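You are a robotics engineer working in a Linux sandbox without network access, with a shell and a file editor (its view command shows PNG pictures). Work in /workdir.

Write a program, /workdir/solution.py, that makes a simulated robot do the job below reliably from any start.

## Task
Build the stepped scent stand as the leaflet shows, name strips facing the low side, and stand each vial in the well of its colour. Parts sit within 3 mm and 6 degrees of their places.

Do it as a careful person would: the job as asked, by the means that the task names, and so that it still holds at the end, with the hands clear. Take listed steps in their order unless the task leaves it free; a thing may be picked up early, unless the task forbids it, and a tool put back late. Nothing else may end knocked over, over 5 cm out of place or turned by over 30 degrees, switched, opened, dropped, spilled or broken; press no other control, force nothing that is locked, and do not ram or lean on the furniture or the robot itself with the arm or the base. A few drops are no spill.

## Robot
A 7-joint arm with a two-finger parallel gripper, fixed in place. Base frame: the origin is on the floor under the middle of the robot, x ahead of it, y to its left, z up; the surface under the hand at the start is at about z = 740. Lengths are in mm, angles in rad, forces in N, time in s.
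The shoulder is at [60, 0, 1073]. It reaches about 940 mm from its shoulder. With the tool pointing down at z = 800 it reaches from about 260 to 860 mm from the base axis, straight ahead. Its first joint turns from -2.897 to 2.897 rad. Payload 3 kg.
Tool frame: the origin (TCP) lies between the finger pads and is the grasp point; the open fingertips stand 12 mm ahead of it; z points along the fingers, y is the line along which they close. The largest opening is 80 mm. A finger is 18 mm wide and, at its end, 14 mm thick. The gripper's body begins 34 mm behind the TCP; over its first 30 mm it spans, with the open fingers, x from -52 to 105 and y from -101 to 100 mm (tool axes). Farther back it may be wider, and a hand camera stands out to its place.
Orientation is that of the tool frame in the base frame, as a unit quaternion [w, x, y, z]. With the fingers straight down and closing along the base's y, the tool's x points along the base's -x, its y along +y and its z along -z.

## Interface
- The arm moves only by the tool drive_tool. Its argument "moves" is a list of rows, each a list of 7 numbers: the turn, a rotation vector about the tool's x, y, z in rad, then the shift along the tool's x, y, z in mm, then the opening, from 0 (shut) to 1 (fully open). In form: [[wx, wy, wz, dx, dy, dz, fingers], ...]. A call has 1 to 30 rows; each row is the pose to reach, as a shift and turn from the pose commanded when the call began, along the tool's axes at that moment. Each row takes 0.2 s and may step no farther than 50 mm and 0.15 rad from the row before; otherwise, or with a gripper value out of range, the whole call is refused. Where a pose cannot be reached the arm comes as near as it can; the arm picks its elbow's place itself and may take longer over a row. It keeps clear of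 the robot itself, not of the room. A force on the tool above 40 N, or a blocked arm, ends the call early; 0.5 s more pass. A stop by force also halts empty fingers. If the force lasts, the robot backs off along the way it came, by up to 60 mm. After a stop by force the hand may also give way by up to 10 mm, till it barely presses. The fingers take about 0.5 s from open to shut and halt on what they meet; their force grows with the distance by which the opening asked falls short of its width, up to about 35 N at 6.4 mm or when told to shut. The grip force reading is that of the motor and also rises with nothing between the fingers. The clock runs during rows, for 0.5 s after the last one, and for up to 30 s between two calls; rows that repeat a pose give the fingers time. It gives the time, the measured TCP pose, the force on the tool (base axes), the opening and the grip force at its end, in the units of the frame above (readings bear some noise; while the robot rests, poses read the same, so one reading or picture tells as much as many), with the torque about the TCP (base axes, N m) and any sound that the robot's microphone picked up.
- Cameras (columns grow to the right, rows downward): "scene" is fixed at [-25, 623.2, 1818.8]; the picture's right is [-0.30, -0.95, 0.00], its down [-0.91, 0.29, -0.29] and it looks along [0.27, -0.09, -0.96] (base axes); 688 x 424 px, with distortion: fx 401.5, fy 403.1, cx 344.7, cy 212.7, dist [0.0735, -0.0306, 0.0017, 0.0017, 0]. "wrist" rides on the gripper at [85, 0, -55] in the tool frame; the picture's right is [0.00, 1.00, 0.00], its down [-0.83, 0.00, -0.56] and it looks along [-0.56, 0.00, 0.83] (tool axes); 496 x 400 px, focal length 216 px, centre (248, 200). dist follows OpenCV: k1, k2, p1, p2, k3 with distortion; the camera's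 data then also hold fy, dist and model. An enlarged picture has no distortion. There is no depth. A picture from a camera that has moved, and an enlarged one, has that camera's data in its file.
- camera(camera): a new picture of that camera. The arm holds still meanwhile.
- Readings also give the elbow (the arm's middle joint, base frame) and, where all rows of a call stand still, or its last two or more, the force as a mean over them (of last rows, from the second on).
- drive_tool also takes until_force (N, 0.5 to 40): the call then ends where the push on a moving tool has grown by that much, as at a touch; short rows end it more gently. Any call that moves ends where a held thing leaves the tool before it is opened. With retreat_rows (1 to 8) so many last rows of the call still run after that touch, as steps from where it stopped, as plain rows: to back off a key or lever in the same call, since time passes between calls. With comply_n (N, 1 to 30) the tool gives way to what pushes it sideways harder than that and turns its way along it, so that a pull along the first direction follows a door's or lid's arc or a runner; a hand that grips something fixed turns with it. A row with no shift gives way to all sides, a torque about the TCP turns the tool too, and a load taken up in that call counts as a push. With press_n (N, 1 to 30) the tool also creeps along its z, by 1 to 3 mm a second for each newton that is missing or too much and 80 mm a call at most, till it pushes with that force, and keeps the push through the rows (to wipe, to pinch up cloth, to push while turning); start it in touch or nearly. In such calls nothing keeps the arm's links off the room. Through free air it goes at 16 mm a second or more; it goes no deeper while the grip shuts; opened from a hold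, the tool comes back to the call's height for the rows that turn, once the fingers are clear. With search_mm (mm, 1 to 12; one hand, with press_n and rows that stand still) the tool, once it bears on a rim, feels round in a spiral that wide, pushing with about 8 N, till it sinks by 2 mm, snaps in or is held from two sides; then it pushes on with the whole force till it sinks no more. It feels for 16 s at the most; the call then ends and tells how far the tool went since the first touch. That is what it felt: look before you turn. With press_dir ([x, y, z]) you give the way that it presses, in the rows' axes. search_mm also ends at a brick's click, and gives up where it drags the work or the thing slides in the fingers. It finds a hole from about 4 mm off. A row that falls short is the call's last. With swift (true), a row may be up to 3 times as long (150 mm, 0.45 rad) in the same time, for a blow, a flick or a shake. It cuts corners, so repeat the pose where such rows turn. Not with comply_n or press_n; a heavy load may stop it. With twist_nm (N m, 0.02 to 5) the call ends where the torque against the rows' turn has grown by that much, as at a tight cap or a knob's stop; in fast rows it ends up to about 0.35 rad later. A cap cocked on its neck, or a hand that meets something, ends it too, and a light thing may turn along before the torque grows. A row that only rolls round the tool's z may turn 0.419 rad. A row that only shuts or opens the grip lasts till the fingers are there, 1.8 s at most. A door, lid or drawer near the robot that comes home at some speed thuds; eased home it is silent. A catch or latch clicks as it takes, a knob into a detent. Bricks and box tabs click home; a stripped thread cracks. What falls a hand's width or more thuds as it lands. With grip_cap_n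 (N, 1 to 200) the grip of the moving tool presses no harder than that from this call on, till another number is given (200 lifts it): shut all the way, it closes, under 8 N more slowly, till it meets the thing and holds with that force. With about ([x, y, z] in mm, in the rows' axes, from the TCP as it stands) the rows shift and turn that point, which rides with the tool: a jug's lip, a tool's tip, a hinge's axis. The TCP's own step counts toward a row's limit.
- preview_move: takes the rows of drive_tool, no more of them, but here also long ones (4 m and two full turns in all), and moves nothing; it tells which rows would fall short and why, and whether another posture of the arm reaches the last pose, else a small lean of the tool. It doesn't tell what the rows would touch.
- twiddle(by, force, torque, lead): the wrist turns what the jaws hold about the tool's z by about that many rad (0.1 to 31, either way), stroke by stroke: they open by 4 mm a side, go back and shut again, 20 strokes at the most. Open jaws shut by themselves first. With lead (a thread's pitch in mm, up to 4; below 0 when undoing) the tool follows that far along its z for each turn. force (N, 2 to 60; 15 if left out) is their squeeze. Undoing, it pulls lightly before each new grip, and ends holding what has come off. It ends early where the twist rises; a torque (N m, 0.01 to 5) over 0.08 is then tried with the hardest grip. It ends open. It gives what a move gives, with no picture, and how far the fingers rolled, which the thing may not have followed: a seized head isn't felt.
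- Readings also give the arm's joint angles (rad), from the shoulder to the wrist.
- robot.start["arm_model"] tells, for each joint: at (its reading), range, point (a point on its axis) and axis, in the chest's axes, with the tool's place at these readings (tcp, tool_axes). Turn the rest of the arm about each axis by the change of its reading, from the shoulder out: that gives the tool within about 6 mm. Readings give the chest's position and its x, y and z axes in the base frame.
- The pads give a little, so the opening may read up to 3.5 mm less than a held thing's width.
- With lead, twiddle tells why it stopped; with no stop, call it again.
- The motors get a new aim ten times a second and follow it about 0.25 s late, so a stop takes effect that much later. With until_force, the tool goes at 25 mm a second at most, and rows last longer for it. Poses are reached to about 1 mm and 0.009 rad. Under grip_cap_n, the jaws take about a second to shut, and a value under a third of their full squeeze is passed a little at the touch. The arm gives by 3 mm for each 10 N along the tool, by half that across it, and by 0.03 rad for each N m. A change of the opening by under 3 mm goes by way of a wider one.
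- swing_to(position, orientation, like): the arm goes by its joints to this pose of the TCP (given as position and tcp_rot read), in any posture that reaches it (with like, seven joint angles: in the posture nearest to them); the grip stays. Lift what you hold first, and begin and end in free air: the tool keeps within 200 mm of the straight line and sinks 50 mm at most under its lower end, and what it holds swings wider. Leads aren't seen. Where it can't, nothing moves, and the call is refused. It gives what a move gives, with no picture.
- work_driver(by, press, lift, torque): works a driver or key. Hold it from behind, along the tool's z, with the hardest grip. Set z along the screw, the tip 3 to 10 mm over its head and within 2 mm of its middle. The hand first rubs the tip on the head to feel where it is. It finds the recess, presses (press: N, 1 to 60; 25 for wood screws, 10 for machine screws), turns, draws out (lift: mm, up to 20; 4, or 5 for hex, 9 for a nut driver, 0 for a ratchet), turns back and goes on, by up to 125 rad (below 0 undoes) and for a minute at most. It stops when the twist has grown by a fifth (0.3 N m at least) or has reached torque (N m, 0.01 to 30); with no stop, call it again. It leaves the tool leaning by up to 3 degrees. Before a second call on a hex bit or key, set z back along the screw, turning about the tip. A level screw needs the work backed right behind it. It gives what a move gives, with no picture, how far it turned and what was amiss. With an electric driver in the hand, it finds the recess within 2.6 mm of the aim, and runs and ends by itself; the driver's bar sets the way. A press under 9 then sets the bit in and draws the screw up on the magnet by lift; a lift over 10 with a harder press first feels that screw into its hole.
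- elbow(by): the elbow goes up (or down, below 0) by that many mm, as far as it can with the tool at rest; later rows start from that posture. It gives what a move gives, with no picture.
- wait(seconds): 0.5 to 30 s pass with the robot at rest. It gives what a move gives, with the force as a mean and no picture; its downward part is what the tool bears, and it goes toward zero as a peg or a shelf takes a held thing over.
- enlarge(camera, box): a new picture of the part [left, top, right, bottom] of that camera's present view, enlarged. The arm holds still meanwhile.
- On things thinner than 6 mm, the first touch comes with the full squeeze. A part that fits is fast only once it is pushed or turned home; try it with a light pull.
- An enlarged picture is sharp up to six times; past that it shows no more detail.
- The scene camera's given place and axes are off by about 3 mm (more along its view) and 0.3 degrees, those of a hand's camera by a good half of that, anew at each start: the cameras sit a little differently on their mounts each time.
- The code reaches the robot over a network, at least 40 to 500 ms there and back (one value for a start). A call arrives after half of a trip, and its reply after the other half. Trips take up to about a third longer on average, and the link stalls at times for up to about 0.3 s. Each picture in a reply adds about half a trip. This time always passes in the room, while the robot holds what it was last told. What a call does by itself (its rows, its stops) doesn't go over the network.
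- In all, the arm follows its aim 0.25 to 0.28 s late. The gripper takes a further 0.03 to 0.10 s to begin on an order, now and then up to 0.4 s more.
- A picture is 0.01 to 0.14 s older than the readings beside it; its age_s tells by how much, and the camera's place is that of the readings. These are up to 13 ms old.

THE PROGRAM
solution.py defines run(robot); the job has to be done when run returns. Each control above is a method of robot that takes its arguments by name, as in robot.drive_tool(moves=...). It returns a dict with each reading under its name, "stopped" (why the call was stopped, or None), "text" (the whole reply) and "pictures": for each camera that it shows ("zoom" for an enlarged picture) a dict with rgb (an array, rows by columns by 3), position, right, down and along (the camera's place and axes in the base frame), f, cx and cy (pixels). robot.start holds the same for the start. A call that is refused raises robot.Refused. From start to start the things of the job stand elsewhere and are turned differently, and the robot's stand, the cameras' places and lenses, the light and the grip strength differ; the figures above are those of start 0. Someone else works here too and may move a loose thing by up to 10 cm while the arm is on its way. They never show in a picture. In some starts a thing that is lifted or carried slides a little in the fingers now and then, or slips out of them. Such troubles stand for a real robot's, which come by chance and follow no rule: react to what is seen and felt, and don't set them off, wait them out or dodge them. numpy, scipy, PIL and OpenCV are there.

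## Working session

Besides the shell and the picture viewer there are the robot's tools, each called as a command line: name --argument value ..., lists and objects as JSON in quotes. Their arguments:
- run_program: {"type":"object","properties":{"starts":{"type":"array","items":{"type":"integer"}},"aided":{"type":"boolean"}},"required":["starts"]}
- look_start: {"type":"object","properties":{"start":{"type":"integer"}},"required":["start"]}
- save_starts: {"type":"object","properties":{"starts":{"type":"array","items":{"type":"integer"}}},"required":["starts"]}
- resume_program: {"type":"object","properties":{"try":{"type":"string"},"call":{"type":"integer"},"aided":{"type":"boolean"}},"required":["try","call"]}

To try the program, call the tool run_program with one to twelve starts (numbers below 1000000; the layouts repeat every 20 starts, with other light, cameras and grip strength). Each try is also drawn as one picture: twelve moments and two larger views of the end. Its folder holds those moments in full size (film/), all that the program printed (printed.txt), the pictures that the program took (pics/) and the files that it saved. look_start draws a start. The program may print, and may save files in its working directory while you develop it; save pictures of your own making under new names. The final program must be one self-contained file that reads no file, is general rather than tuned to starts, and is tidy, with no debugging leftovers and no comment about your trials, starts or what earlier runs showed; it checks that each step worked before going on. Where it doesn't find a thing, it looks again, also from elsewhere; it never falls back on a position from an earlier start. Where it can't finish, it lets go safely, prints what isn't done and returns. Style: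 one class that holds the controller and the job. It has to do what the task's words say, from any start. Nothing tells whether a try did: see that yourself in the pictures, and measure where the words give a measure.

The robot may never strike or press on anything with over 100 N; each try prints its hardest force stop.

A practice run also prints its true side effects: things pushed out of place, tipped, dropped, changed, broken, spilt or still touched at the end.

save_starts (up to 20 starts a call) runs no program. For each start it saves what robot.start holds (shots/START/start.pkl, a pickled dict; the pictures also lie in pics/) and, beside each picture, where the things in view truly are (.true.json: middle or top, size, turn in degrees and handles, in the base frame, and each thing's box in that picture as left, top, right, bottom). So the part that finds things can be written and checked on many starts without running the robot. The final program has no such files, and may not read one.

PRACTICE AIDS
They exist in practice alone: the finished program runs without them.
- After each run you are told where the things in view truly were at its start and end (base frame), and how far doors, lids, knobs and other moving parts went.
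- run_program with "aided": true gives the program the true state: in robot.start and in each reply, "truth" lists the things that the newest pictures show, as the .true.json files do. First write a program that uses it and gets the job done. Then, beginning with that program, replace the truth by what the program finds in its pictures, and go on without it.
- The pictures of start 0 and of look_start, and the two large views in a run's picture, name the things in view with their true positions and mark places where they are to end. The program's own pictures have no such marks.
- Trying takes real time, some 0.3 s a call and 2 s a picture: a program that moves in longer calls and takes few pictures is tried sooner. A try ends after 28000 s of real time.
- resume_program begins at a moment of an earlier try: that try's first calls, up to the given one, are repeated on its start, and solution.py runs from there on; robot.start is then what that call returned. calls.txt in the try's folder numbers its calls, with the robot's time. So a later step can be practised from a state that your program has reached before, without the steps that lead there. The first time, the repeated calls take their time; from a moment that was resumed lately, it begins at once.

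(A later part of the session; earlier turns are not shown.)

```bash
cd /workdir; cat src/c_arm.py src/d_vision.py
```

```text
# ---------------------------------------------------------------- the robot

UPPER_ARM, FOREARM, FOREARM_BEND = 326.6, 392.8, 12.1 * DEG
WRIST_BACK, WRIST_SIDE = 207.0, 88.0
FULL_OPENING = 80.0

HAND = body(corners((-19, 19), (-101, 101), [-34]) + corners((-32, 32), (-104, 104), [-100]),
            corners((-52, -20), (-18, 18), (-84, -42)),
            corners((74, 106), (-16, 16), (-80, -46)),
            corners([30], (-8, 8), (-102, -86)) + corners([80], (-8, 8), (-82, -64)),
            corners((-42, 42), (-94, 106), (-136, -100)),
            circle(50, -100, sides=10) + circle(50, -290, sides=10), pitch=12)
WRIST = body(corners((-300, 55), (-125, 125), (-58, 58)), pitch=25)
PADS = Record(drums=[], body=body(HAND.lumps[0]), edges=np.vstack([  # of the open fingers
    line(np.multiply(a, (1, side, 1)), np.multiply(b, (1, side, 1)), trim=0, pitch=1)
    for side in (-1, 1)
    for a, b in (((9, 42, 9.1), (9, 48, 9.1)), ((9, 49.3, -4), (9, 49.3, 7)),
                 ((7, 48.1, -5.6), (-7, 48.1, -5.6)), ((-9, 42, -5.6), (-9, 47, -5.6)))]))
POINTING_DOWN = pose(turn=np.pi * Y)


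@lru_cache
def fingers(opening):
    lumps = []
    for side in (-1, 1):
        def section(half_x, inner, outer, z):
            return corners((-half_x, half_x), side * (opening / 2 + np.array([inner, outer])), [z])
        knuckle = section(9.5, 0, 16, -9)
        lumps += [section(6.5, 0, 14, 12) + section(9, 0, 14, 9.5) + knuckle,
                  knuckle + section(11, 10, 26.5, -24) + section(11, 8, 26.5, -36)]
    return body(*lumps)


def tilt_of(tool):
    return np.arccos(np.clip(-tool[2, 2], -1, 1))


def posture(shoulder, tool):
    """The arm at a tool pose, elbow up: spare reach, wrist angles and the wrist's pose."""
    axis = tool[:3, 2]
    knuckle = tool[:3, 3] - WRIST_BACK * axis - shoulder
    forearm = unit(knuckle)
    for _ in range(5):
        outward = unit(forearm - (forearm @ axis) * axis)
        wrist = knuckle - WRIST_SIDE * outward
        span, ahead = norm(wrist), unit(wrist * (1, 1, 0))
        cosine = (span ** 2 + FOREARM ** 2 - UPPER_ARM ** 2) / (2 * span * FOREARM)
        dip = np.arccos(min(cosine, 1)) - np.arcsin(wrist[2] / span)
        forearm = ahead * np.cos(dip + FOREARM_BEND) - Z * np.sin(dip + FOREARM_BEND)
    frame = pose(shoulder + wrist, np.arctan2(ahead[1], ahead[0]) * Z) @ pose(turn=dip * Y)
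    return Record(spare=UPPER_ARM + FOREARM - span, wrist=frame,
                  twist=np.arccos(np.clip(np.cross(outward, axis) @ frame[:3, 1], -1, 1)),
                  bend=np.arctan2(forearm @ outward, forearm @ axis),
                  roll=wrap(np.arctan2(outward @ tool[:3, 1], -outward @ tool[:3, 0]), -45 * DEG))


def to_polar(shoulder, tool):
    """A tool pose as bearing, distance and height from the shoulder, roll, and lean (two)."""
    x, y, _ = tool[:3, 3] - shoulder
    bearing = np.arctan2(y, x)
    lean = unit(np.cross(-tool[2, :3], Z)) * tilt_of(tool)
    upright = tool @ pose(turn=-lean)
    roll = bearing - np.arctan2(-upright[1, 0], -upright[0, 0])
    return np.array([bearing, np.hypot(x, y), tool[2, 3],
                     wrap(roll, posture(shoulder, tool).roll), *lean[:2]])


def from_polar(shoulder, polar, spare=-np.inf):
    """The tool pose of polar values, drawn in as far as needed to keep some spare reach."""
    bearing, distance, height, roll, *lean = polar
    ahead = np.array([np.cos(bearing), np.sin(bearing), 0])
    tool = pose((*shoulder[:2], height) + distance * ahead, (bearing - roll) * Z)
    tool = tool @ POINTING_DOWN @ pose(turn=(*lean, 0))
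    for _ in range(4):
        lack = spare - posture(shoulder, tool).spare
        if lack < 0.2:
            break
        tool[:3, 3] -= lack * ahead
    return tool


def paced(poses, stride, swing):
    """Poses along a path, at most a stride and a swing apart, easing in and out."""
    moves = [(b[:3, 3] - a[:3, 3], turn_of(inverse(a) @ b)) for a, b in zip(poses, poses[1:])]
    marks = np.cumsum([0] + [max(norm(s) / stride, norm(t) / swing, 1e-6) for s, t in moves])
    count = int(np.ceil(marks[-1])) + (2 if marks[-1] * stride > 10 and stride > 5 else 0)
    steps = np.minimum(np.arange(1, count + 1), np.arange(count, 0, -1)).clip(0, 3)
    out = []
    for at in np.interp(np.cumsum(steps) / steps.sum() * marks[-1], marks, range(len(marks))):
        i = min(int(at), len(moves) - 1)
        out.append(pose(moves[i][0] * (at - i)) @ poses[i] @ pose(turn=moves[i][1] * (at - i)))
    return out


# ---------------------------------------------------------------- seeing

OPPONENT = np.float32([[0.33, 0.34, 0.33], [0.7, -0.7, 0], [0.45, 0.45, -0.9]])
FAINT_EDGE = 2.5  # grey levels per pixel
FINEST = 0.5  # offsets of edges count in pixels, or in this length where a pixel is smaller
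ABSENT, DOUBTFUL, SURE = 0.15, 0.28, 0.4  # shares of a thing's edges that the pictures bear out

# Expected errors of a pose: along and about the base axes, and in the fingers the tool's axes.
CLOSE, ROUGH = (2, 2, 0, 0, 0, 0.01), (6, 6, 0, 0, 0, 0.03)
LOOSE, ASKEW = (2, 2, 2, 0.02, 0.02, 0.02), (5, 5, 6, 0.1, 0.1, 0.05)
FIRM, SLID = (0.7, 0.15, 0.7, 0.003, 0.01, 0.003), (4, 0.3, 4, 0.005, 0.1, 0.005)


def project(view, points):
    """Pixels and depths of points."""
    local = apply(inverse(view.camera), points)
    depth = local[..., 2].clip(1e-3)
    return local[..., :2] * view.f / depth[..., None] + view.centre, depth


def sample(image, pixels, blend=cv2.INTER_LINEAR):
    return cv2.remap(image, pixels.clip(-9, 9999).astype(np.float32), None, blend)


def make_view(picture, mount, tool, opening):
    """A picture with its camera's pose, its gradients and the pixels clear of the hand."""
    given = pose(picture["position"])
    given[:3, :3] = np.transpose([picture["right"], picture["down"], picture["along"]])
    view = Record(given=given, camera=given @ mount, f=picture["f"], tool=tool,
                  centre=np.array([picture["cx"], picture["cy"]]) - 0.5)
    rgb = cv2.GaussianBlur(np.float32(picture["rgb"]), (0, 0), 0.7)
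    view.clear = np.pad(np.ones((rgb.shape[0] - 6, rgb.shape[1] - 6), np.uint8), 3)
    for lump in fingers(round(opening)).lumps + HAND.lumps[:1]:
        cover(view.clear, view, apply(tool, lump[lump[:, 2] > -40]))
    channels = rgb @ OPPONENT.T
    view.slopes = [cv2.Scharr(channels, cv2.CV_32F, *way, scale=1 / 32) for way in ((1, 0), (0, 1))]
    plain = (view.clear > 0) & (rgb.min(2) > 0.72 * rgb.max(2)) & (rgb.min(2) > 80)
    view.colour = rgb / np.float32(np.median(rgb[plain], 0) if plain.sum() > 500 else 170)
    return view


def cover(layer, view, points):
    """Clears the part of a layer of a view that the points span."""
    pixels, depth = project(view, points)
    if (depth > 5).any():
        hull = cv2.convexHull(pixels[depth > 5].astype(np.int32))
        cv2.fillConvexPoly(layer, hull, 0)
        cv2.polylines(layer, [hull], True, 0, int(view.f / 30))


def in_sight(view, points, blockers):
    """Which points the picture shows; blockers are pairs of body and pose."""
    pixels, depth = project(view, points)
    seen = (sample(view.clear, pixels[None], cv2.INTER_NEAREST)[0] > 0) & (depth > 35)
    eye = view.camera[:3, 3]
    rays = unit(points - eye)
    for solid, frame in blockers:
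        middle = apply(frame, solid.centre) - eye
        near = seen & (middle @ middle - (rays @ middle) ** 2 < solid.radius ** 2)
        if near.any():
            seen[near] = ~hides(solid, frame, eye, points[near])
    return seen


def outline(shape, frame, eye):
    """A shape's edge samples, with the flanks of its round parts as seen from the eye."""
    edges = [shape.edges]
    x, y, _ = apply(inverse(frame), eye)
    for (radius, z), side in product(shape.drums if np.hypot(x, y) > 15 else [], (-1, 1)):
        angle = np.arctan2(y, x) + side * np.arccos(radius / np.hypot(x, y))
        edges.append([[radius * np.cos(angle), radius * np.sin(angle), z, 0, 0, 1]])
    edges = np.concatenate(edges)
    return apply(frame, edges[:, :3]), edges[:, 3:] @ frame[:3, :3].T


def match_edges(view, members, blockers, floor, centre, spread):
    """Looks across each visible edge of the members (shape, pose) for edges in the picture.

    Gives, per sample, the offsets and strengths of the edges found, the sample's weight,
    and how its offset follows a twist of the members about the centre.
    """
    eye, axes = view.camera[:3, 3], view.camera[:3, :3]
    points, ways = map(np.vstack, zip(*[outline(*member, eye) for member in members]))
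    seen = points[:, 2] > floor + 1.5
    seen &= in_sight(view, points, [(s.body, frame) for s, frame in members] + blockers)
    if not seen.any():
        return None
    points, ways = points[seen], ways[seen]
    pixels, depth = project(view, points)
    along = project(view, points + ways)[0] - pixels
    weight, along = norm(along).clip(0, 1), unit(along)
    across = along[:, ::-1] * (1, -1)
    pull = np.c_[across * view.f, -np.sum(across * (pixels - view.centre), 1)] @ axes.T
    pull /= depth[:, None]
    grain = (FINEST * view.f / depth).clip(1)[:, None]
    jacobian = np.hstack([pull, np.cross(points - centre, pull)]) / grain

    reach = np.ceil(np.clip(2.5 * norm(jacobian * spread).max() + 3, 4, 40))
    offsets = np.arange(-reach, reach + 0.1, 0.5)
    probes = pixels[:, None] + offsets[:, None] * (grain * across)[:, None]
    gx, gy = (sample(slope, probes, cv2.INTER_CUBIC) for slope in view.slopes)
    total = np.sum(gx ** 2 + gy ** 2, 2)
    power = np.sum((gx * across[:, :1, None] + gy * across[:, 1:, None]) ** 2, 2)
    before, here, after = power[:, :-2], power[:, 1:-1], power[:, 2:]
    strength = (4 * power - 3 * total).clip(0) / (total + FAINT_EDGE ** 2)
    strength *= np.sqrt(power / (ndimage.maximum_filter1d(power, 13) + 1e-9))
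    strength = strength[:, 1:-1] * (here > before) * (here >= after)
    where = offsets[1:-1] + 0.25 * (after - before) / (2 * here - before - after).clip(1e-6)
    best = np.argsort(-strength, 1)[:, :8]
    return (np.take_along_axis(where, best, 1).clip(-99, 99), np.take_along_axis(strength, best, 1),
            weight, jacobian)


def pull_of_edges(where, strength, weight, moved, blur):
    """Each sample's offset to its likeliest edge, and how far to trust that."""
    vote = strength * np.exp(-0.5 * ((where - moved[:, None]) / blur) ** 2)
    return where[np.arange(len(where)), vote.argmax(1)], vote.max(1) * weight


def fit(members, views, blockers, floor, spread, rounds=2):
    """Moves the members as one onto their edges in the views.

    spread holds the expected errors along and about the base axes. Gives the motion,
    the share of the visible edges that the pictures bear out, and their amount.
    """
    spread = np.array(spread, float) + 1e-6
    centre = apply(members[0][1], members[0][0].body.centre)
    chance = np.random.default_rng(0)
    twist = np.zeros(6)
    result = Record(motion=pose(), score=0.0, amount=0.0)
    for lap in range(rounds):
        moved = [(shape, nudge(twist, centre) @ frame) for shape, frame in members]
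        found = [match_edges(view, moved, blockers, floor, centre, spread / (1 + 2 * lap))
                 for view in views]
        if not any(found):
            break
        where, strength, weight, jacobian = map(np.concatenate, zip(*filter(None, found)))
        step = np.zeros(6)
        scatter = np.median(norm(jacobian * spread))
        some = chance.permutation(len(where))[:200]
        for scale in (1.2, 0.6, 0.3) if lap == 0 and scatter > 0.7 else ():
            trials = step + np.vstack([np.zeros(6), chance.normal(size=(300, 6))]) * spread * scale
            miss = np.float32(where[some]) - np.float32(trials @ jacobian[some].T)[..., None]
            votes = strength[some] * np.exp(-0.5 * (miss / max(1, 0.3 * scale * float(scatter))) ** 2)
            step = trials[np.argmax(votes.max(2) @ weight[some] / weight[some].sum()
                                    - 0.003 * np.sum((trials / spread) ** 2, 1))]
        for blur in (1.5, 1.5, 1.2, 1.2, 1.0, 1.0, 0.8, 0.8):
            offset, trust = pull_of_edges(where, strength, weight, jacobian @ step, blur)
            step = np.linalg.solve(jacobian.T * trust @ jacobian + np.diag(spread ** -2),
                                   jacobian.T @ (trust * offset) - twist / spread ** 2)
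        twist += step
        result = Record(motion=nudge(twist, centre), score=trust.sum() / weight.sum(),
                        amount=weight.sum())
    return result


def weight_of_evidence(found):
    return found.score * found.amount ** 0.2


def fit_in_hand(shape, frame, view, blockers, down):
    """The motion of a part between the fingers, from a view given in the tool's frame."""
    def refit(start, *spreads):
        for spread in spreads:
            found = fit([(shape, start @ frame)], [view], blockers, -np.inf, spread, 3)
            start = found.motion = found.motion @ start
        return found

    firm = refit(pose(), FIRM)
    slid = max((refit(pose(drop * down * (1, 0, 1), swing * DEG * Y), SLID, FIRM)
                for drop, swing in product((0, 7, 14, 21), (0, -5, 5, -12, 12))), key=weight_of_evidence)
    found = slid if weight_of_evidence(slid) > 1.07 * weight_of_evidence(firm) else firm
    return found.motion if found.amount > 45 and found.score > DOUBTFUL else pose()


def calibrate(members, views, blockers, floor, mount):
    """One step of fitting the camera's mount to the finger pads and to things on the table.

    Gives the new mount, the table's rise and each member's motion.
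    """
    spread = np.array([3] * 3 + [0.01] * 3 + [10] + [5, 5, 0.05] * len(members))
    normal, target = np.diag(spread ** -2), np.zeros(len(spread))
    target[:6] = -np.r_[mount[:3, 3], turn_of(mount)] / spread[:6] ** 2
    sights = [(i, member, view) for (i, member), view in product(enumerate(members), views)]
    sights += [(None, (PADS, view.tool), Record(**{**vars(view), "clear": view.clear | 1}))
               for view in views]
    for i, (shape, frame), view in sights:
        alone = fit([(shape, frame)], [view], blockers, floor, (2, 2, 2, 0, 0, 0.005), rounds=1)
        moved = alone.motion @ frame
        centre, eye, axes = frame[:3, 3], view.camera[:3, 3], view.camera[:3, :3]
        found = match_edges(view, [(shape, moved)], blockers, floor, centre, 0)
        if alone.score < 0.35 or alone.amount < 20 or not found:
            continue
        *edges, jacobian = found
        offset, trust = pull_of_edges(*edges, np.zeros(len(jacobian)), 0.8)
        offset += jacobian @ np.r_[moved[:3, 3] - centre, turn_of(alone.motion)]
        rows = np.zeros((len(offset), len(spread)))
        rows[:, :3] = -jacobian[:, :3] @ axes
        rows[:, 3:6] = -(jacobian[:, 3:] + np.cross(centre - eye, jacobian[:, :3])) @ axes
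        if i is not None:
            rows[:, [7 + 3 * i, 8 + 3 * i, 6, 9 + 3 * i]] = jacobian[:, [0, 1, 2, 5]]
        normal += rows.T * trust @ rows
        target += rows.T @ (trust * offset)
    step = np.linalg.solve(normal, target)
    motions = [nudge(np.array([x, y, step[6], 0, 0, yaw]), frame[:3, 3])
               for (x, y, yaw), (_, frame) in zip(step[7:].reshape(-1, 3), members)]
    return mount @ pose(step[:3], step[3:6]), step[6], motions


def colours_at(points, views, blockers):
    """The colours seen at the points, as multiples of each picture's plain grey."""
    seen = [sample(view.colour, project(view, points)[0][None])[0][in_sight(view, points, blockers)]
            for view in views]
    return np.vstack(seen)


def is_paint(image, paint):
    hue, leeway, least, most, darkest, lightest = PAINTS[paint]
    h, s, v = cv2.split(cv2.cvtColor(image, cv2.COLOR_RGB2HSV))
    return ((abs((h - hue + 180) % 360 - 180) <= leeway) & (least <= s) & (s <= most)
            & (darkest <= v) & (v <= lightest))


def paint_share(colours, paint):
    return is_paint(colours[None], paint).mean() if len(colours) else 0.0


def stray_paint(view, paint, things):
    """Per pixel, 1 for paint that the things (body, pose, paint) do not account for.

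    It is -1 where neither the paint nor any of the things is, and else 0.
    """
    painted, bare = is_paint(view.colour, paint) * view.clear, view.clear.copy()
    for solid, frame, own in things:
        for lump in solid.lumps:
            cover(bare, view, apply(frame, lump))
            if own == paint or {own, paint} <= {"brown", "beech", "orange"}:
                cover(painted, view, apply(frame, lump))
    painted = cv2.morphologyEx(painted, cv2.MORPH_OPEN, np.ones((3, 3)))
    painted = cv2.morphologyEx(painted, cv2.MORPH_CLOSE, np.ones((13, 13)))
    return cv2.GaussianBlur(np.where(painted, 1, -np.float32(bare)), (0, 0), 2)


def tumble(shape, views, layers, low, high, count=30):
    """Poses, turned anyhow between two corners, that lay a shape on the views' stray paint."""
    def cover_of(points):
        return sum(sample(layer, project(view, points)[0]) for view, layer in zip(views, layers)).mean(1)

    def scored(frames):
        return cover_of(probes @ frames[:, :3, :3].transpose(0, 2, 1) + frames[:, None, :3, 3])

    def jolts(number, shift, turn):
        frames = np.tile(pose(), (number, 1, 1))
        frames[:, :3, :3] = Rotation.from_rotvec(chance.normal(0, turn, (number, 3))).as_matrix()
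        frames[:, :3, 3] = chance.normal(0, shift, (number, 3))
        return frames

    chance, solid = np.random.default_rng(0), shape.body
    probes = 0.9 * (chance.permutation(solid.points)[:50] - solid.centre)
    seeds = chance.uniform(low, high, (8, 30000, 1, 3))
    seeds = seeds.reshape(-1, 3)[np.argsort(np.concatenate([cover_of(s) for s in seeds]))[-100:]]
    frames = jolts(6000, solid.radius / 4, 3)
    frames[:, :3, 3] += np.tile(seeds, (60, 1))
    frames = frames[np.argsort(scored(frames))[-2 * count:]]
    for shift in (12, 12, 8, 8, 6, 4, 3, 2):
        trials = frames[:, None] @ np.concatenate([[pose()], jolts(50, shift, shift / 40)])
        best = scored(trials.reshape(-1, 4, 4)).reshape(len(frames), -1).argmax(1)
        frames = trials[np.arange(len(frames)), best]
    return list(frames[np.argsort(-scored(frames))[:count]] @ pose(-solid.centre))


def make_chart(views, low, high, cell=2.0):
    """A grid over the table on which the views are laid together, level by level."""
    size = [fft.next_fast_len(int(n)) for n in (np.array(high) - low) / cell]
    return Record(views=views, low=np.array(low, float), cell=cell, size=size, levels={})


def flatten(chart, view, image, z):
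    """A picture laid on the chart at height z, and how much each cell of it counts."""
    plane = np.array([[chart.cell, 0, chart.low[0]], [0, chart.cell, chart.low[1]],
                      [0, 0, z], [0, 0, 1]])
    lens = np.array([[view.f, 0, view.centre[0]], [0, view.f, view.centre[1]], [0, 0, 1]])
    warp = lens @ inverse(view.camera)[:3] @ plane
    flat, clear = (cv2.warpPerspective(layer, warp, chart.size,
                                       flags=cv2.INTER_LINEAR | cv2.WARP_INVERSE_MAP)
                   for layer in (image, view.clear))
    columns, rows = (np.arange(n, dtype=np.float32) for n in chart.size)
    a, b, c = map(float, warp[2])
    depth = a * columns + b * rows[:, None] + c
    detail = float(view.f ** 2 * max(view.camera[2, 3] - z, 1)) / depth.clip(30) ** 3
    return flat, clear * (depth > 30) * detail.clip(0, 0.5)


def edge_map(chart, z):
    """Edges that the views agree on at height z: unit numbers with twice the edge's angle."""
    if z not in chart.levels:
        total, weights = 0, 0.03
        for view in chart.views:
            flat, weight = flatten(chart, view, view.colour @ (160 * OPPONENT.T), z)
            gx, gy = (cv2.Scharr(flat, cv2.CV_32F, *way, scale=1 / 32) for way in ((1, 0), (0, 1)))
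            xx, yy, xy = (cv2.transform(p, np.ones((1, 3))) for p in (gx * gx, gy * gy, gx * gy))
            total += (yy - xx - 2j * xy) * (weight / (xx + yy + 2 * FAINT_EDGE ** 2))
            weights += weight
        chart.levels[z] = fft.fft2(total / weights)
    return chart.levels[z]


def sweep(chart, shape, rest, floor, count=120):
    """The likeliest poses of a shape that rests in one way on a floor."""
    points, ways = outline(shape, rest, 1e4 * Z)
    shown = (abs(ways[:, 2]) < 0.5) & (points[:, 2] > 1.5)
    shown &= ~hides(shape.body, rest, 1e4 * Z, points)
    points, ways = points[shown], ways[shown]
    tall = points[:, 2].max() > 70
    if not tall:
        top = points[:, 2] > points[:, 2].max() - 12
        points, ways = points[top], ways[top]
        points[:, 2] = np.median(points[:, 2])
    round_about = bool(shape.drums) and rest[2, 2] > 0.9
    radius = norm(points[:, :2]).max()
    best = np.full(chart.size[::-1], -1, np.float32)
    heading = np.zeros_like(best)
    for yaw in [0] if round_about else np.arange(0, 2 * np.pi, 2 * chart.cell / radius):
        turn = pose(turn=yaw * Z)
        cells = np.round(apply(turn, points)[:, :2] / chart.cell).astype(int) % chart.size
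        twice = (apply(turn, ways) @ (1, 1j, 0)) ** 2
        spectrum = 0
        for z in np.unique(points[:, 2].round()):
            stencil = np.zeros(best.shape, np.complex64)
            level = points[:, 2].round() == z
            np.add.at(stencil, (cells[level, 1], cells[level, 0]), twice[level])
            spectrum += edge_map(chart, round(floor + z)) * fft.fft2(stencil).conj()
        score = fft.ifft2(spectrum).real
        heading[score > best] = yaw
        best = np.maximum(best, score)
    peaks = np.argwhere((best == ndimage.maximum_filter(best, 9)) & (best > 0.05 * len(points)))
    peaks = sorted(peaks, key=lambda peak: -best[tuple(peak)])[:count]
    return [pose((*(chart.low + peak[::-1] * chart.cell), floor), heading[tuple(peak)] * Z) @ rest
            for peak in peaks]
```

```bash
cd /workdir; cat src/e_plan.py; sed -n 1,330p src/f_job.py
```

```text
# ---------------------------------------------------------------- planning

TAKING_PLAYS, LEAVING_PLAYS = (24, 14, 8), (12, 7)
EASY, AWKWARD = 10.0, 20.0  # costs of a move
BERTH, LOW_THINGS, CEILING = 15.0, 65.0, 400.0  # for travel: distance kept, heights over the table
POLAR_STEP = (0.025, 18, 18, 0.12, 0.1, 0.1)


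def strain(arm, slack):
    """What a posture costs; infinite where a joint comes too near its limit."""
    off_middle = abs(arm.roll + 45 * DEG)
    if min(arm.spare - 8, arm.bend / DEG - 12, 100 - arm.twist / DEG, 150 - off_middle / DEG) < -2 * slack:
        return np.inf
    return ((max(0, 35 - arm.spare) / 15) ** 2 + (arm.twist / 0.8) ** 2
            + (max(0, off_middle - 125 * DEG) / 0.3) ** 2 + 0.1 * abs(arm.roll))


def clearance(solid, frame, obstacles, floor, enough):
    """A body's distance from the table and the obstacles, told only up to `enough`."""
    return min([enough, apply(frame, solid.points)[:, 2].min() - floor]
               + [gap(solid, frame, *obstacle, enough) for obstacle in obstacles])


def stance(room, shape, place, twins, grasp, plays, limit=np.inf, slack=0.0):
    """The cheapest way to have the hand round a part at a place, or None.

    room holds the shoulder, the table's height and the obstacles; twins are the turns that
    leave the part as it is; plays are how far the fingers may open beyond it, the best first;
    slack is how much of the margins may be used up.
    """
    options = [(twin, place @ twin @ grasp.pose) for twin in twins]
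    options = [(twin, tool, posture(room.shoulder, tool)) for twin, tool in options
               if tilt_of(tool) < (62 + 2 * slack) * DEG and (tilt_of(tool) / 0.4) ** 2 < limit]
    own = gap(HAND, grasp.pose, shape.body, pose(), 8) if options else 0
    best = None
    for twin, tool, arm in sorted(options, key=lambda option: strain(option[2], slack)):
        cost = strain(arm, slack) + (tilt_of(tool) / 0.4) ** 2 + tilt_of(tool) / 0.5 + (8 - own) / 4
        if cost >= limit or own < 2 - slack:
            continue
        hand = clearance(HAND, tool, room.obstacles, room.floor, 15)
        cost += ((15 - hand) / 4) ** 2
        if hand < 3 - slack or cost >= limit:
            continue
        if clearance(WRIST, arm.wrist, room.obstacles, room.floor, 15) < 15:
            continue
        for play in plays:
            opening = round(grasp.width + play)
            tips = clearance(fingers(opening), tool, room.obstacles, room.floor - 5, 6)
            total = cost + ((6 - tips) / 1.5) ** 2 + (plays[0] - play) / 8
            if tips > 1.5 - slack and total < limit:
                best, limit = Record(tool=tool, twin=twin, opening=opening, cost=total), total
            if tips >= 6:
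                break
    return best


def choose_grasp(room, shape, start, goal, enough=0.0):
    """The cheapest move (or one cheap enough) that takes a part from start to goal, or None."""
    best, limit = None, np.inf
    for grasp in sorted(shape.grasps, key=lambda grasp: grasp.cost + 6 * tilt_of(start @ grasp.pose)):
        left = limit - grasp.cost
        take = stance(room, shape, start, shape.twins, grasp, TAKING_PLAYS, left)
        put = take and stance(room, shape, goal, shape.twins, grasp, LEAVING_PLAYS, left - take.cost)
        if put:
            limit = grasp.cost + take.cost + put.cost
            best = Record(grasp=grasp, take=take, put=put, goal=goal, cost=limit, drags=False)
        if limit <= enough:
            break
    return best


def choose_drag(room, start, goal):
    """A move that draws a shelf nearer under the fingertips, till it can be gripped, or None."""
    pressed = Record(body=SHELF.body, twins=SHELF.twins, grasps=SHELF.presses)
    inward = unit((room.shoulder - start[:3, 3]) * (1, 1, 0))
    ways = [apply(pose(turn=angle * DEG * Z), inward) for angle in (0, -30, 30, -60, 60)]
    for distance in range(20, 161, 20):
        ways = [way for way in ways if clearance(
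            SHELF.body, pose((distance + 10) * way) @ start, room.obstacles, -np.inf, 5) >= 5]
        for way in ways:
            onward = choose_grasp(room, SHELF, pose(distance * way) @ start, goal, EASY)
            move = (onward and onward.cost < AWKWARD
                    and choose_grasp(room, pressed, start, pose((distance + 10) * way) @ start))
            if move:
                move.drags = True
                return move
    return None


def is_free(room, load, tool, berth):
    """Whether the load (bodies with their poses in the tool's frame) may travel at a pose."""
    solids = [(solid, tool @ frame) for solid, frame in load]
    solids.append((WRIST, posture(room.shoulder, tool).wrist))
    return all(clearance(*solid, room.obstacles, room.floor + LOW_THINGS, berth) >= berth
               for solid in solids)


def free_above(room, load, tool):
    """The lowest pose straight above a tool pose from which the load may set out."""
    while not is_free(room, load, tool, BERTH + 5) and tool[2, 3] < room.floor + CEILING:
        tool = raised(tool, 10)
    return tool


def route(room, load, start, end):
    """The lowest free path between two free poses, round the shoulder and upright, or None."""
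    ends = np.array([to_polar(room.shoulder, start), to_polar(room.shoulder, end)])
    spare = min([25] + [posture(room.shoulder, tool).spare for tool in (start, end)])
    lowest = ends[:, 2].max()
    heights = np.arange(lowest, max(lowest + 1, room.floor + CEILING), 20)
    for height, farthest in product(heights, (np.inf, ends[:, 1].min(), 500)):
        lifted = ends.copy()
        lifted[:, 2] = height
        upright = lifted * (1, 1, 1, 1, 0, 0)
        upright[:, 1] = upright[:, 1].clip(None, farthest)
        stops = [ends[0], lifted[0], *upright, lifted[1], ends[1]]
        if norm(turn_of(inverse(start) @ end)) < 0.4 and farthest == np.inf:
            del stops[2:4]
        path = [start]
        for polar in [a + (b - a) * share for a, b in zip(stops, stops[1:]) for share in
                      np.linspace(0, 1, int(np.ceil(norm((b - a) / POLAR_STEP))) + 1)[1:]]:
            path.append(from_polar(room.shoulder, polar, spare))
            if not is_free(room, load, path[-1], BERTH):
                break
        else:
            return path + [end]
    return None


# ---------------------------------------------------------------- the job

TABLE = 740.0
FARTHEST_BEARING = 100 * DEG  # beyond it the arm nears its own stand
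SAG = 16.0
TRIES = 12  # moves and setbacks allowed for each part


class StandBuilder:
    """The controller and the job. A step that goes wrong raises RuntimeError and is tried anew."""

    def __init__(self, robot):
        self.robot, self.setbacks = robot, (RuntimeError, robot.Refused)
        start = robot.start
        self.shoulder = start["chest position"] + np.dot(start["arm_model"]["point"][1],
                                                         start["chest axes"])
        self.read(start)
        self.aim, self.opening = self.tool, FULL_OPENING
        self.mount, self.floor = pose(), TABLE
        self.places, self.lost, self.done = {}, set(KIT), set()
        self.unfound, self.searches = set(), 0
        self.snags = []  # where the fingers met something that is no part of the kit
        self.seats = seating(CHEEKS, (-SLOT_X, SLOT_X))
        self.held = self.table = None

    # ------------------------------------------------------------ moving

    def read(self, reply):
        turn = Rotation.from_quat(np.roll(reply["tcp_rot"], -1)).as_rotvec()
        self.tool, self.width = pose(reply["position"], turn), reply["width"]
        self.joints = reply["joint angles"]

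    def drive(self, aims, **options):
        """Drives through the poses and tells whether something stopped the arm.

        Rows count from the pose last commanded. The aim stands for that pose, drawn toward
        the measured one, so that each call steers out a part of the last one's error.
        """
        for first in range(0, len(aims), 22):
            batch = aims[first:first + 22]
            rows = [[*turn_of(step), *step[:3, 3], self.opening / FULL_OPENING]
                    for step in inverse(self.aim) @ batch]
            reply = self.robot.drive_tool(moves=np.array(rows).tolist(), **options)
            self.read(reply)
            lag = inverse(batch[-1]) @ self.tool
            astray = reply["stopped"] or norm(lag[:3, 3]) > 12 or norm(turn_of(lag)) > 0.04
            self.aim = self.tool if astray else batch[-1] @ pose(0.6 * lag[:3, 3], 0.4 * turn_of(lag))
            if self.held and self.width < self.held.width - 5:
                name = self.held.name
                self.places[name], self.held = self.held_place(), None
                self.lost.add(name)
                raise RuntimeError(f"the {name} slipped out")
            if astray:
                return True
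        return False

    def follow(self, path, stride=35.0, **touch):
        aims = paced([self.aim, *path], stride, 0.125)
        if self.drive(aims + aims[-1:], **touch):
            raise RuntimeError("the arm did not get through")

    def settle(self, target, tolerance):
        """Comes down to a pose in short steps, steering out what the joints' friction leaves."""
        if self.aim[2, 3] > target[2, 3] + 8:
            self.follow([raised(target, 5)], 15)
        for height in (2.5, 0, 0, 0, 0, 0):
            if self.drive([raised(target, height)]):
                raise RuntimeError("the arm did not get through")
            slant = norm(turn_of(inverse(target) @ self.tool))
            if height == 0 and max(norm((self.tool - target)[:2, 3]), 70 * slant) < tolerance:
                break

    def lower(self, height, stride, **touch):
        """Goes straight down to a height of the TCP, or till it touches."""
        self.drive(paced([self.aim, raised(self.aim, height - self.tool[2, 3])], stride, 0.1), **touch)

    def press(self, aims, force, **options):
        self.drive(aims, press_n=force, press_dir=(-self.aim[2, :3]).tolist(), **options)

    def feel_in(self, height):
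        """Lowers the held part into its seat, giving way sideways; tells whether it got down."""
        self.lower(height - 5, 2, until_force=8, comply_n=1.5)
        if self.tool[2, 3] > height + 1.5:
            self.press([self.aim] * 8, 8, comply_n=1.5)
        if height + 5 < self.tool[2, 3] < height + 18:
            self.press([self.aim] * 3, 8, search_mm=3.5)
            self.press([self.aim] * 5, 8, comply_n=1.5)
        return self.tool[2, 3] < height + 2.5

    def right_elbow(self):
        """Brings the elbow back on top where it has drifted aside."""
        for _ in range(3):
            if abs(self.joints[2]) > 0.4:
                self.read(self.robot.elbow(by=100))
                self.aim = self.tool
        if abs(self.joints[2]) > 1:
            self.rise(self.floor + CEILING - self.aim[2, 3])
            like = np.multiply(self.joints, (0, 0, 0, 1, 0, 1, 1))
            like[0] = to_polar(self.shoulder, self.tool)[0]
            quaternion = np.roll(Rotation.from_rotvec(turn_of(self.tool)).as_quat(), 1)
            with suppress(self.robot.Refused):
                self.read(self.robot.swing_to(position=self.tool[:3, 3].tolist(),
                                              orientation=quaternion.tolist(), like=like.tolist()))
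            self.aim = self.tool

    def set_fingers(self, opening):
        if opening != self.opening:
            self.opening = opening
            self.drive([self.aim] * 2)

    def room(self, without=(), places=None):
        return Record(shoulder=self.shoulder, floor=self.floor, obstacles=self.snags + [
            (SHAPE[name].body, place) for name, place in (places or self.places).items()
            if name not in without and name not in self.lost])

    def held_place(self):
        return self.tool @ inverse(self.held.pose)

    def load(self):
        """The bodies that move with the tool; the held part also as far down as it may slide."""
        load = [(HAND, pose()), (fingers(round(max(self.width, self.opening))), pose())]
        return load + [(SHAPE[self.held.name].body, inverse(self.tool) @ raised(self.held_place(), -sag))
                       for sag in (0, SAG) if self.held]

    def rise(self, least=0.0):
        """Goes straight up into free air, slowly at first."""
        top = free_above(self.room(), self.load(), raised(self.aim, max(least, 0)))
        height = top[2, 3] - self.aim[2, 3]
        if height > 1:
            first = raised(self.aim, min(20, height))
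            if self.drive(paced([self.aim, first], 4, 0.1) + paced([first, top], 20, 0.1)):
                raise RuntimeError("the hand caught on something")

    def travel(self, target, opening):
        """Goes to the lowest free pose straight above a target."""
        self.rise()
        self.right_elbow()
        self.opening = 0 if self.held else opening
        room, load = self.room(), self.load()
        path = route(room, load, free_above(room, load, self.aim), free_above(room, load, target))
        if path is None:
            raise RuntimeError("there is no free way")
        self.follow(path)

    # ------------------------------------------------------------ looking

    def picture(self):
        """A view from the hand camera; it also shows how the held part sits in the fingers."""
        picture = self.robot.camera(camera="wrist")["pictures"]["wrist"]
        view = make_view(picture, self.mount, self.tool, self.width)
        if self.held:
            shape, back = SHAPE[self.held.name], inverse(self.tool)
            in_hand = Record(**{**vars(view), "camera": back @ view.camera})
            blockers = [(solid, back @ place) for solid, place in self.room().obstacles]
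            slide = fit_in_hand(shape, inverse(self.held.pose), in_hand, blockers, -self.tool[2, :3])
            self.held.pose = self.held.pose @ inverse(slide)
            cover(view.clear, view, apply(self.held_place(), shape.body.points))
        return view

    def views_from(self, spots):
        """Views from spots given as bearing, distance and height over the table."""
        views = []
        for bearing, distance, height in spots:
            bearing = np.clip(bearing, -FARTHEST_BEARING, FARTHEST_BEARING)
            polar = bearing, max(distance, 370), self.floor + height, 0, 0, 0
            with suppress(*self.setbacks):  # a view from short of the spot serves as well
                self.travel(from_polar(self.shoulder, polar, 30), FULL_OPENING)
            views.append(self.picture())
        return views

    def views_round(self, place):
        """Three views of a place, from other spots at each search."""
        x, y, _ = place[:3, 3] - self.shoulder
        bearing, distance = np.arctan2(y, x), np.hypot(x, y)
        self.rise(self.floor + 200 - self.aim[2, 3])
        return self.views_from([(bearing + 90 * np.sin(a) / distance, distance + 70 * np.cos(a), 230)
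                                for a in np.array([-60, 180, 60]) * DEG + self.searches])

    def survey(self):
        """Views of all the table round the place that the scene camera looks at."""
        scene = self.robot.start["pictures"]["scene"]
        eye, along = np.array(scene["position"]), np.array(scene["along"])
        x, y, _ = eye + along * (self.floor - eye[2]) / along[2] - self.shoulder
        middle = np.arctan2(y, x)
        way, near, far = ((45, 410, 650), (60, 480, 740))[self.searches % 2]
        way *= DEG if to_polar(self.shoulder, self.tool)[0] < middle else -DEG
        self.rise(self.floor + 290 - self.aim[2, 3])
        return self.views_from([(middle + a, near, 290) for a in np.linspace(-way, way, 5)]
                               + [(middle - a, far, 310) for a in np.linspace(-way, way, 6)])

    def examine(self, name, guess, views, spread):
        """Fits a thing, with the shelves that it carries, to the views.

        Gives its pose and how well the edges agree.
        """
        riders = self.riders(name)
        carried = [(SHAPE[rider], guess @ inverse(self.places[name]) @ self.places[rider])
                   for rider in riders]
        members = [(SHAPE[name], guess)] + [rider for rider in carried if rider[0] is SHELF]
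        blockers = self.room([name, *riders]).obstacles
        blockers += [(shape.body, place) for shape, place in carried if shape is not SHELF]
        found = fit(members, views, blockers, self.floor, spread)
        found.pose = found.motion @ guess
        return found

    def painted(self, names, place, views):
        """How well the colours at a place fit each of some things of one shape."""
        shape = SHAPE[names[0]]
        colours = colours_at(apply(place, shape.skin), views,
                             self.room(names).obstacles + [(shape.body, place)])
        return np.array([paint_share(colours, PAINT[name]) for name in names])

    def riders(self, name):
        """The parts that a thing carries."""
        if name == "rack" and name in self.places:
            return [cheek for cheek in CHEEKS if cheek in self.places
                    and norm((self.places[cheek] - self.places[name])[:3, 3]) < RACK_X + 5]
        parts = [part for part in self.done if self.seats[part][0] == name]
        return parts + [rider for part in parts for rider in self.riders(part)]

    def note(self, name, place):
        """Notes where a thing is; what it carries has gone along."""
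        for rider in self.riders(name):
            self.places[rider] = place @ inverse(self.places[name]) @ self.places[rider]
        self.places[name] = place
        self.lost.discard(name)

    def review(self, views, near, needed=()):
        """Brings the things near a place up to date, and tells which of them are gone.

        The needed ones count as gone unless they are seen for sure.
        """
        gone = []
        for name in [name for name in KIT if name in self.places and name not in self.lost]:
            built_in = name in CHEEKS and name in self.done and self.done & set(ROWS)
            if built_in or name not in needed and norm((self.places[name] - near)[:2, 3]) > 230:
                continue
            level = any(norm((rest - self.places[name])[2, :3]) < 1e-3 for rest in SHAPE[name].rests)
            found = self.examine(name, self.places[name], views, CLOSE if level else LOOSE)
            if found.amount < (35 if name in needed else 70):
                continue
            if found.score < (SURE if name in needed else ABSENT):
                gone.append(name)
            elif found.score > SURE and (name in needed or name not in self.done):
                self.note(name, found.pose)
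        self.lost.update(gone)
        return gone

    def look(self, *needed):
        gone = self.review([self.picture()], self.tool, needed)
        if gone:
            raise RuntimeError("not seen where it was: " + ", ".join(gone))

    def slots(self):
        """The poses in which a cheek can stand in the base or the rack."""
        boards = ("base", SLOT_X, SLOT_FLOOR), ("rack", RACK_X, RACK_FLOOR)
        return [self.places[board] @ pose((side * x, 0, floor), yaw * Z)
                for (board, x, floor), yaw, side in product(boards, (0, np.pi), (-1, 1))
                if board not in self.lost]

    def level_finds(self, names, chart, fallen):
        """Fits of lost things of one shape that rest level on the table, in a slot or a seat."""
        def likely(guess):
            if shape is LEAFLET and (guess[:3, 1] @ (guess[:3, 3] - self.shoulder) < 0
                                     or norm((guess - self.places.get("base", guess))[:3, 3]) > 600):
                return False
            return self.painted(names, guess, chart.views).max() > 0.25

        shape, rests = SHAPE[names[0]], [pose()]
        guesses = [self.places[name] for name in names if name in self.places]
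        if shape is CHEEK:
            guesses, rests = self.slots(), []
        if fallen and names[0] in self.seats:
            guesses, rests = guesses + [self.goal(name) for name in names], shape.rests
        for rest in rests:
            guesses += islice(filter(likely, sweep(chart, shape, rest, self.floor)), 2 * len(names) + 5)
        return [self.examine(names[0], guess, chart.views, ROUGH) for guess in guesses]

    def askew_finds(self, name, views, guesses):
        """Fits of a part that has come to lie on or against other things."""
        things = [(SHAPE[other].body, place, PAINT[other]) for other, place in self.places.items()
                  if other not in self.lost]
        layers = [stray_paint(view, PAINT[name], things) for view in views]
        last = np.array([*self.places[name][:2, 3], self.floor])
        guesses = guesses + tumble(SHAPE[name], views, layers, last - (220, 220, 0), last + (220, 220, 170))
        for count in (len(guesses), 12, 4):
            finds = sorted((self.examine(name, guess, views, ASKEW) for guess in guesses[:count]),
                           key=weight_of_evidence, reverse=True)
            guesses = [found.pose for found in finds]
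        for found in finds:
            found.score -= 0.08  # a fit with more freedom has to be clearly better
        return [found for found in finds
                if apply(found.pose, SHAPE[name].body.points)[:, 2].min() > self.floor - 5]

    def search(self, views, fallen):
        """Looks for the lost things in the views: upright on the table, or fallen anyhow."""
        eyes = np.array([view.camera[:2, 3] for view in views])
        chart = make_chart(views, eyes.min(0) - 250, eyes.max(0) + 400)
        for shape in (BASE, RACK, SHELF, CHEEK, LEAFLET, VIAL):
            names = [name for name in KIT if name in self.lost and SHAPE[name] is shape]
            if not names:
                continue
            finds = sorted(self.level_finds(names, chart, fallen), key=weight_of_evidence, reverse=True)
            for name in names:
                if fallen and name in self.seats and name in self.places:
                    finds += self.askew_finds(name, views, [found.pose for found in finds[:4]])
            taken, kept, merits = self.room(self.riders(names[0])).obstacles, [], []
            for found in sorted(finds, key=weight_of_evidence, reverse=True):
                merit = found.score * self.painted(names, found.pose, views)
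                clear_of_well = raised(found.pose, (16 - WELL_FLOOR) * (shape is VIAL))
                if (found.score > DOUBTFUL and found.amount > 40 and merit.max() > ABSENT
                        and clearance(shape.body, clear_of_well, taken, -np.inf, 0) > -3.5):
                    taken.append((shape.body, found.pose))
                    kept.append(found.pose)
                    merits.append(merit * (merit > ABSENT) * found.amount ** 0.2)
            for k, i in zip(*linear_sum_assignment(np.reshape(merits, (-1, len(names))), True)):
                if merits[k][i]:
                    self.note(names[i], self.right_way_round(names[i], kept[k], views, fallen))

    def right_way_round(self, name, place, views, fallen):
        """Settles the half turns that a board's outline leaves open."""
        def wells_seen(place):
            return sum(paint_share(colours_at(apply(place, circle(15.8, 16, x)), views,
                                              [(SHELF.body, place)]), paint)
                       for x, paint in zip(WELLS, ROWS[name][:2]))

        options = [place, place @ pose(turn=np.pi * Z)]
        if name in ("base", "rack"):
            return max(options, key=lambda option: option[:3, 0] @ self.places.get(name, place)[:3, 0])
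        if name not in ROWS:
```

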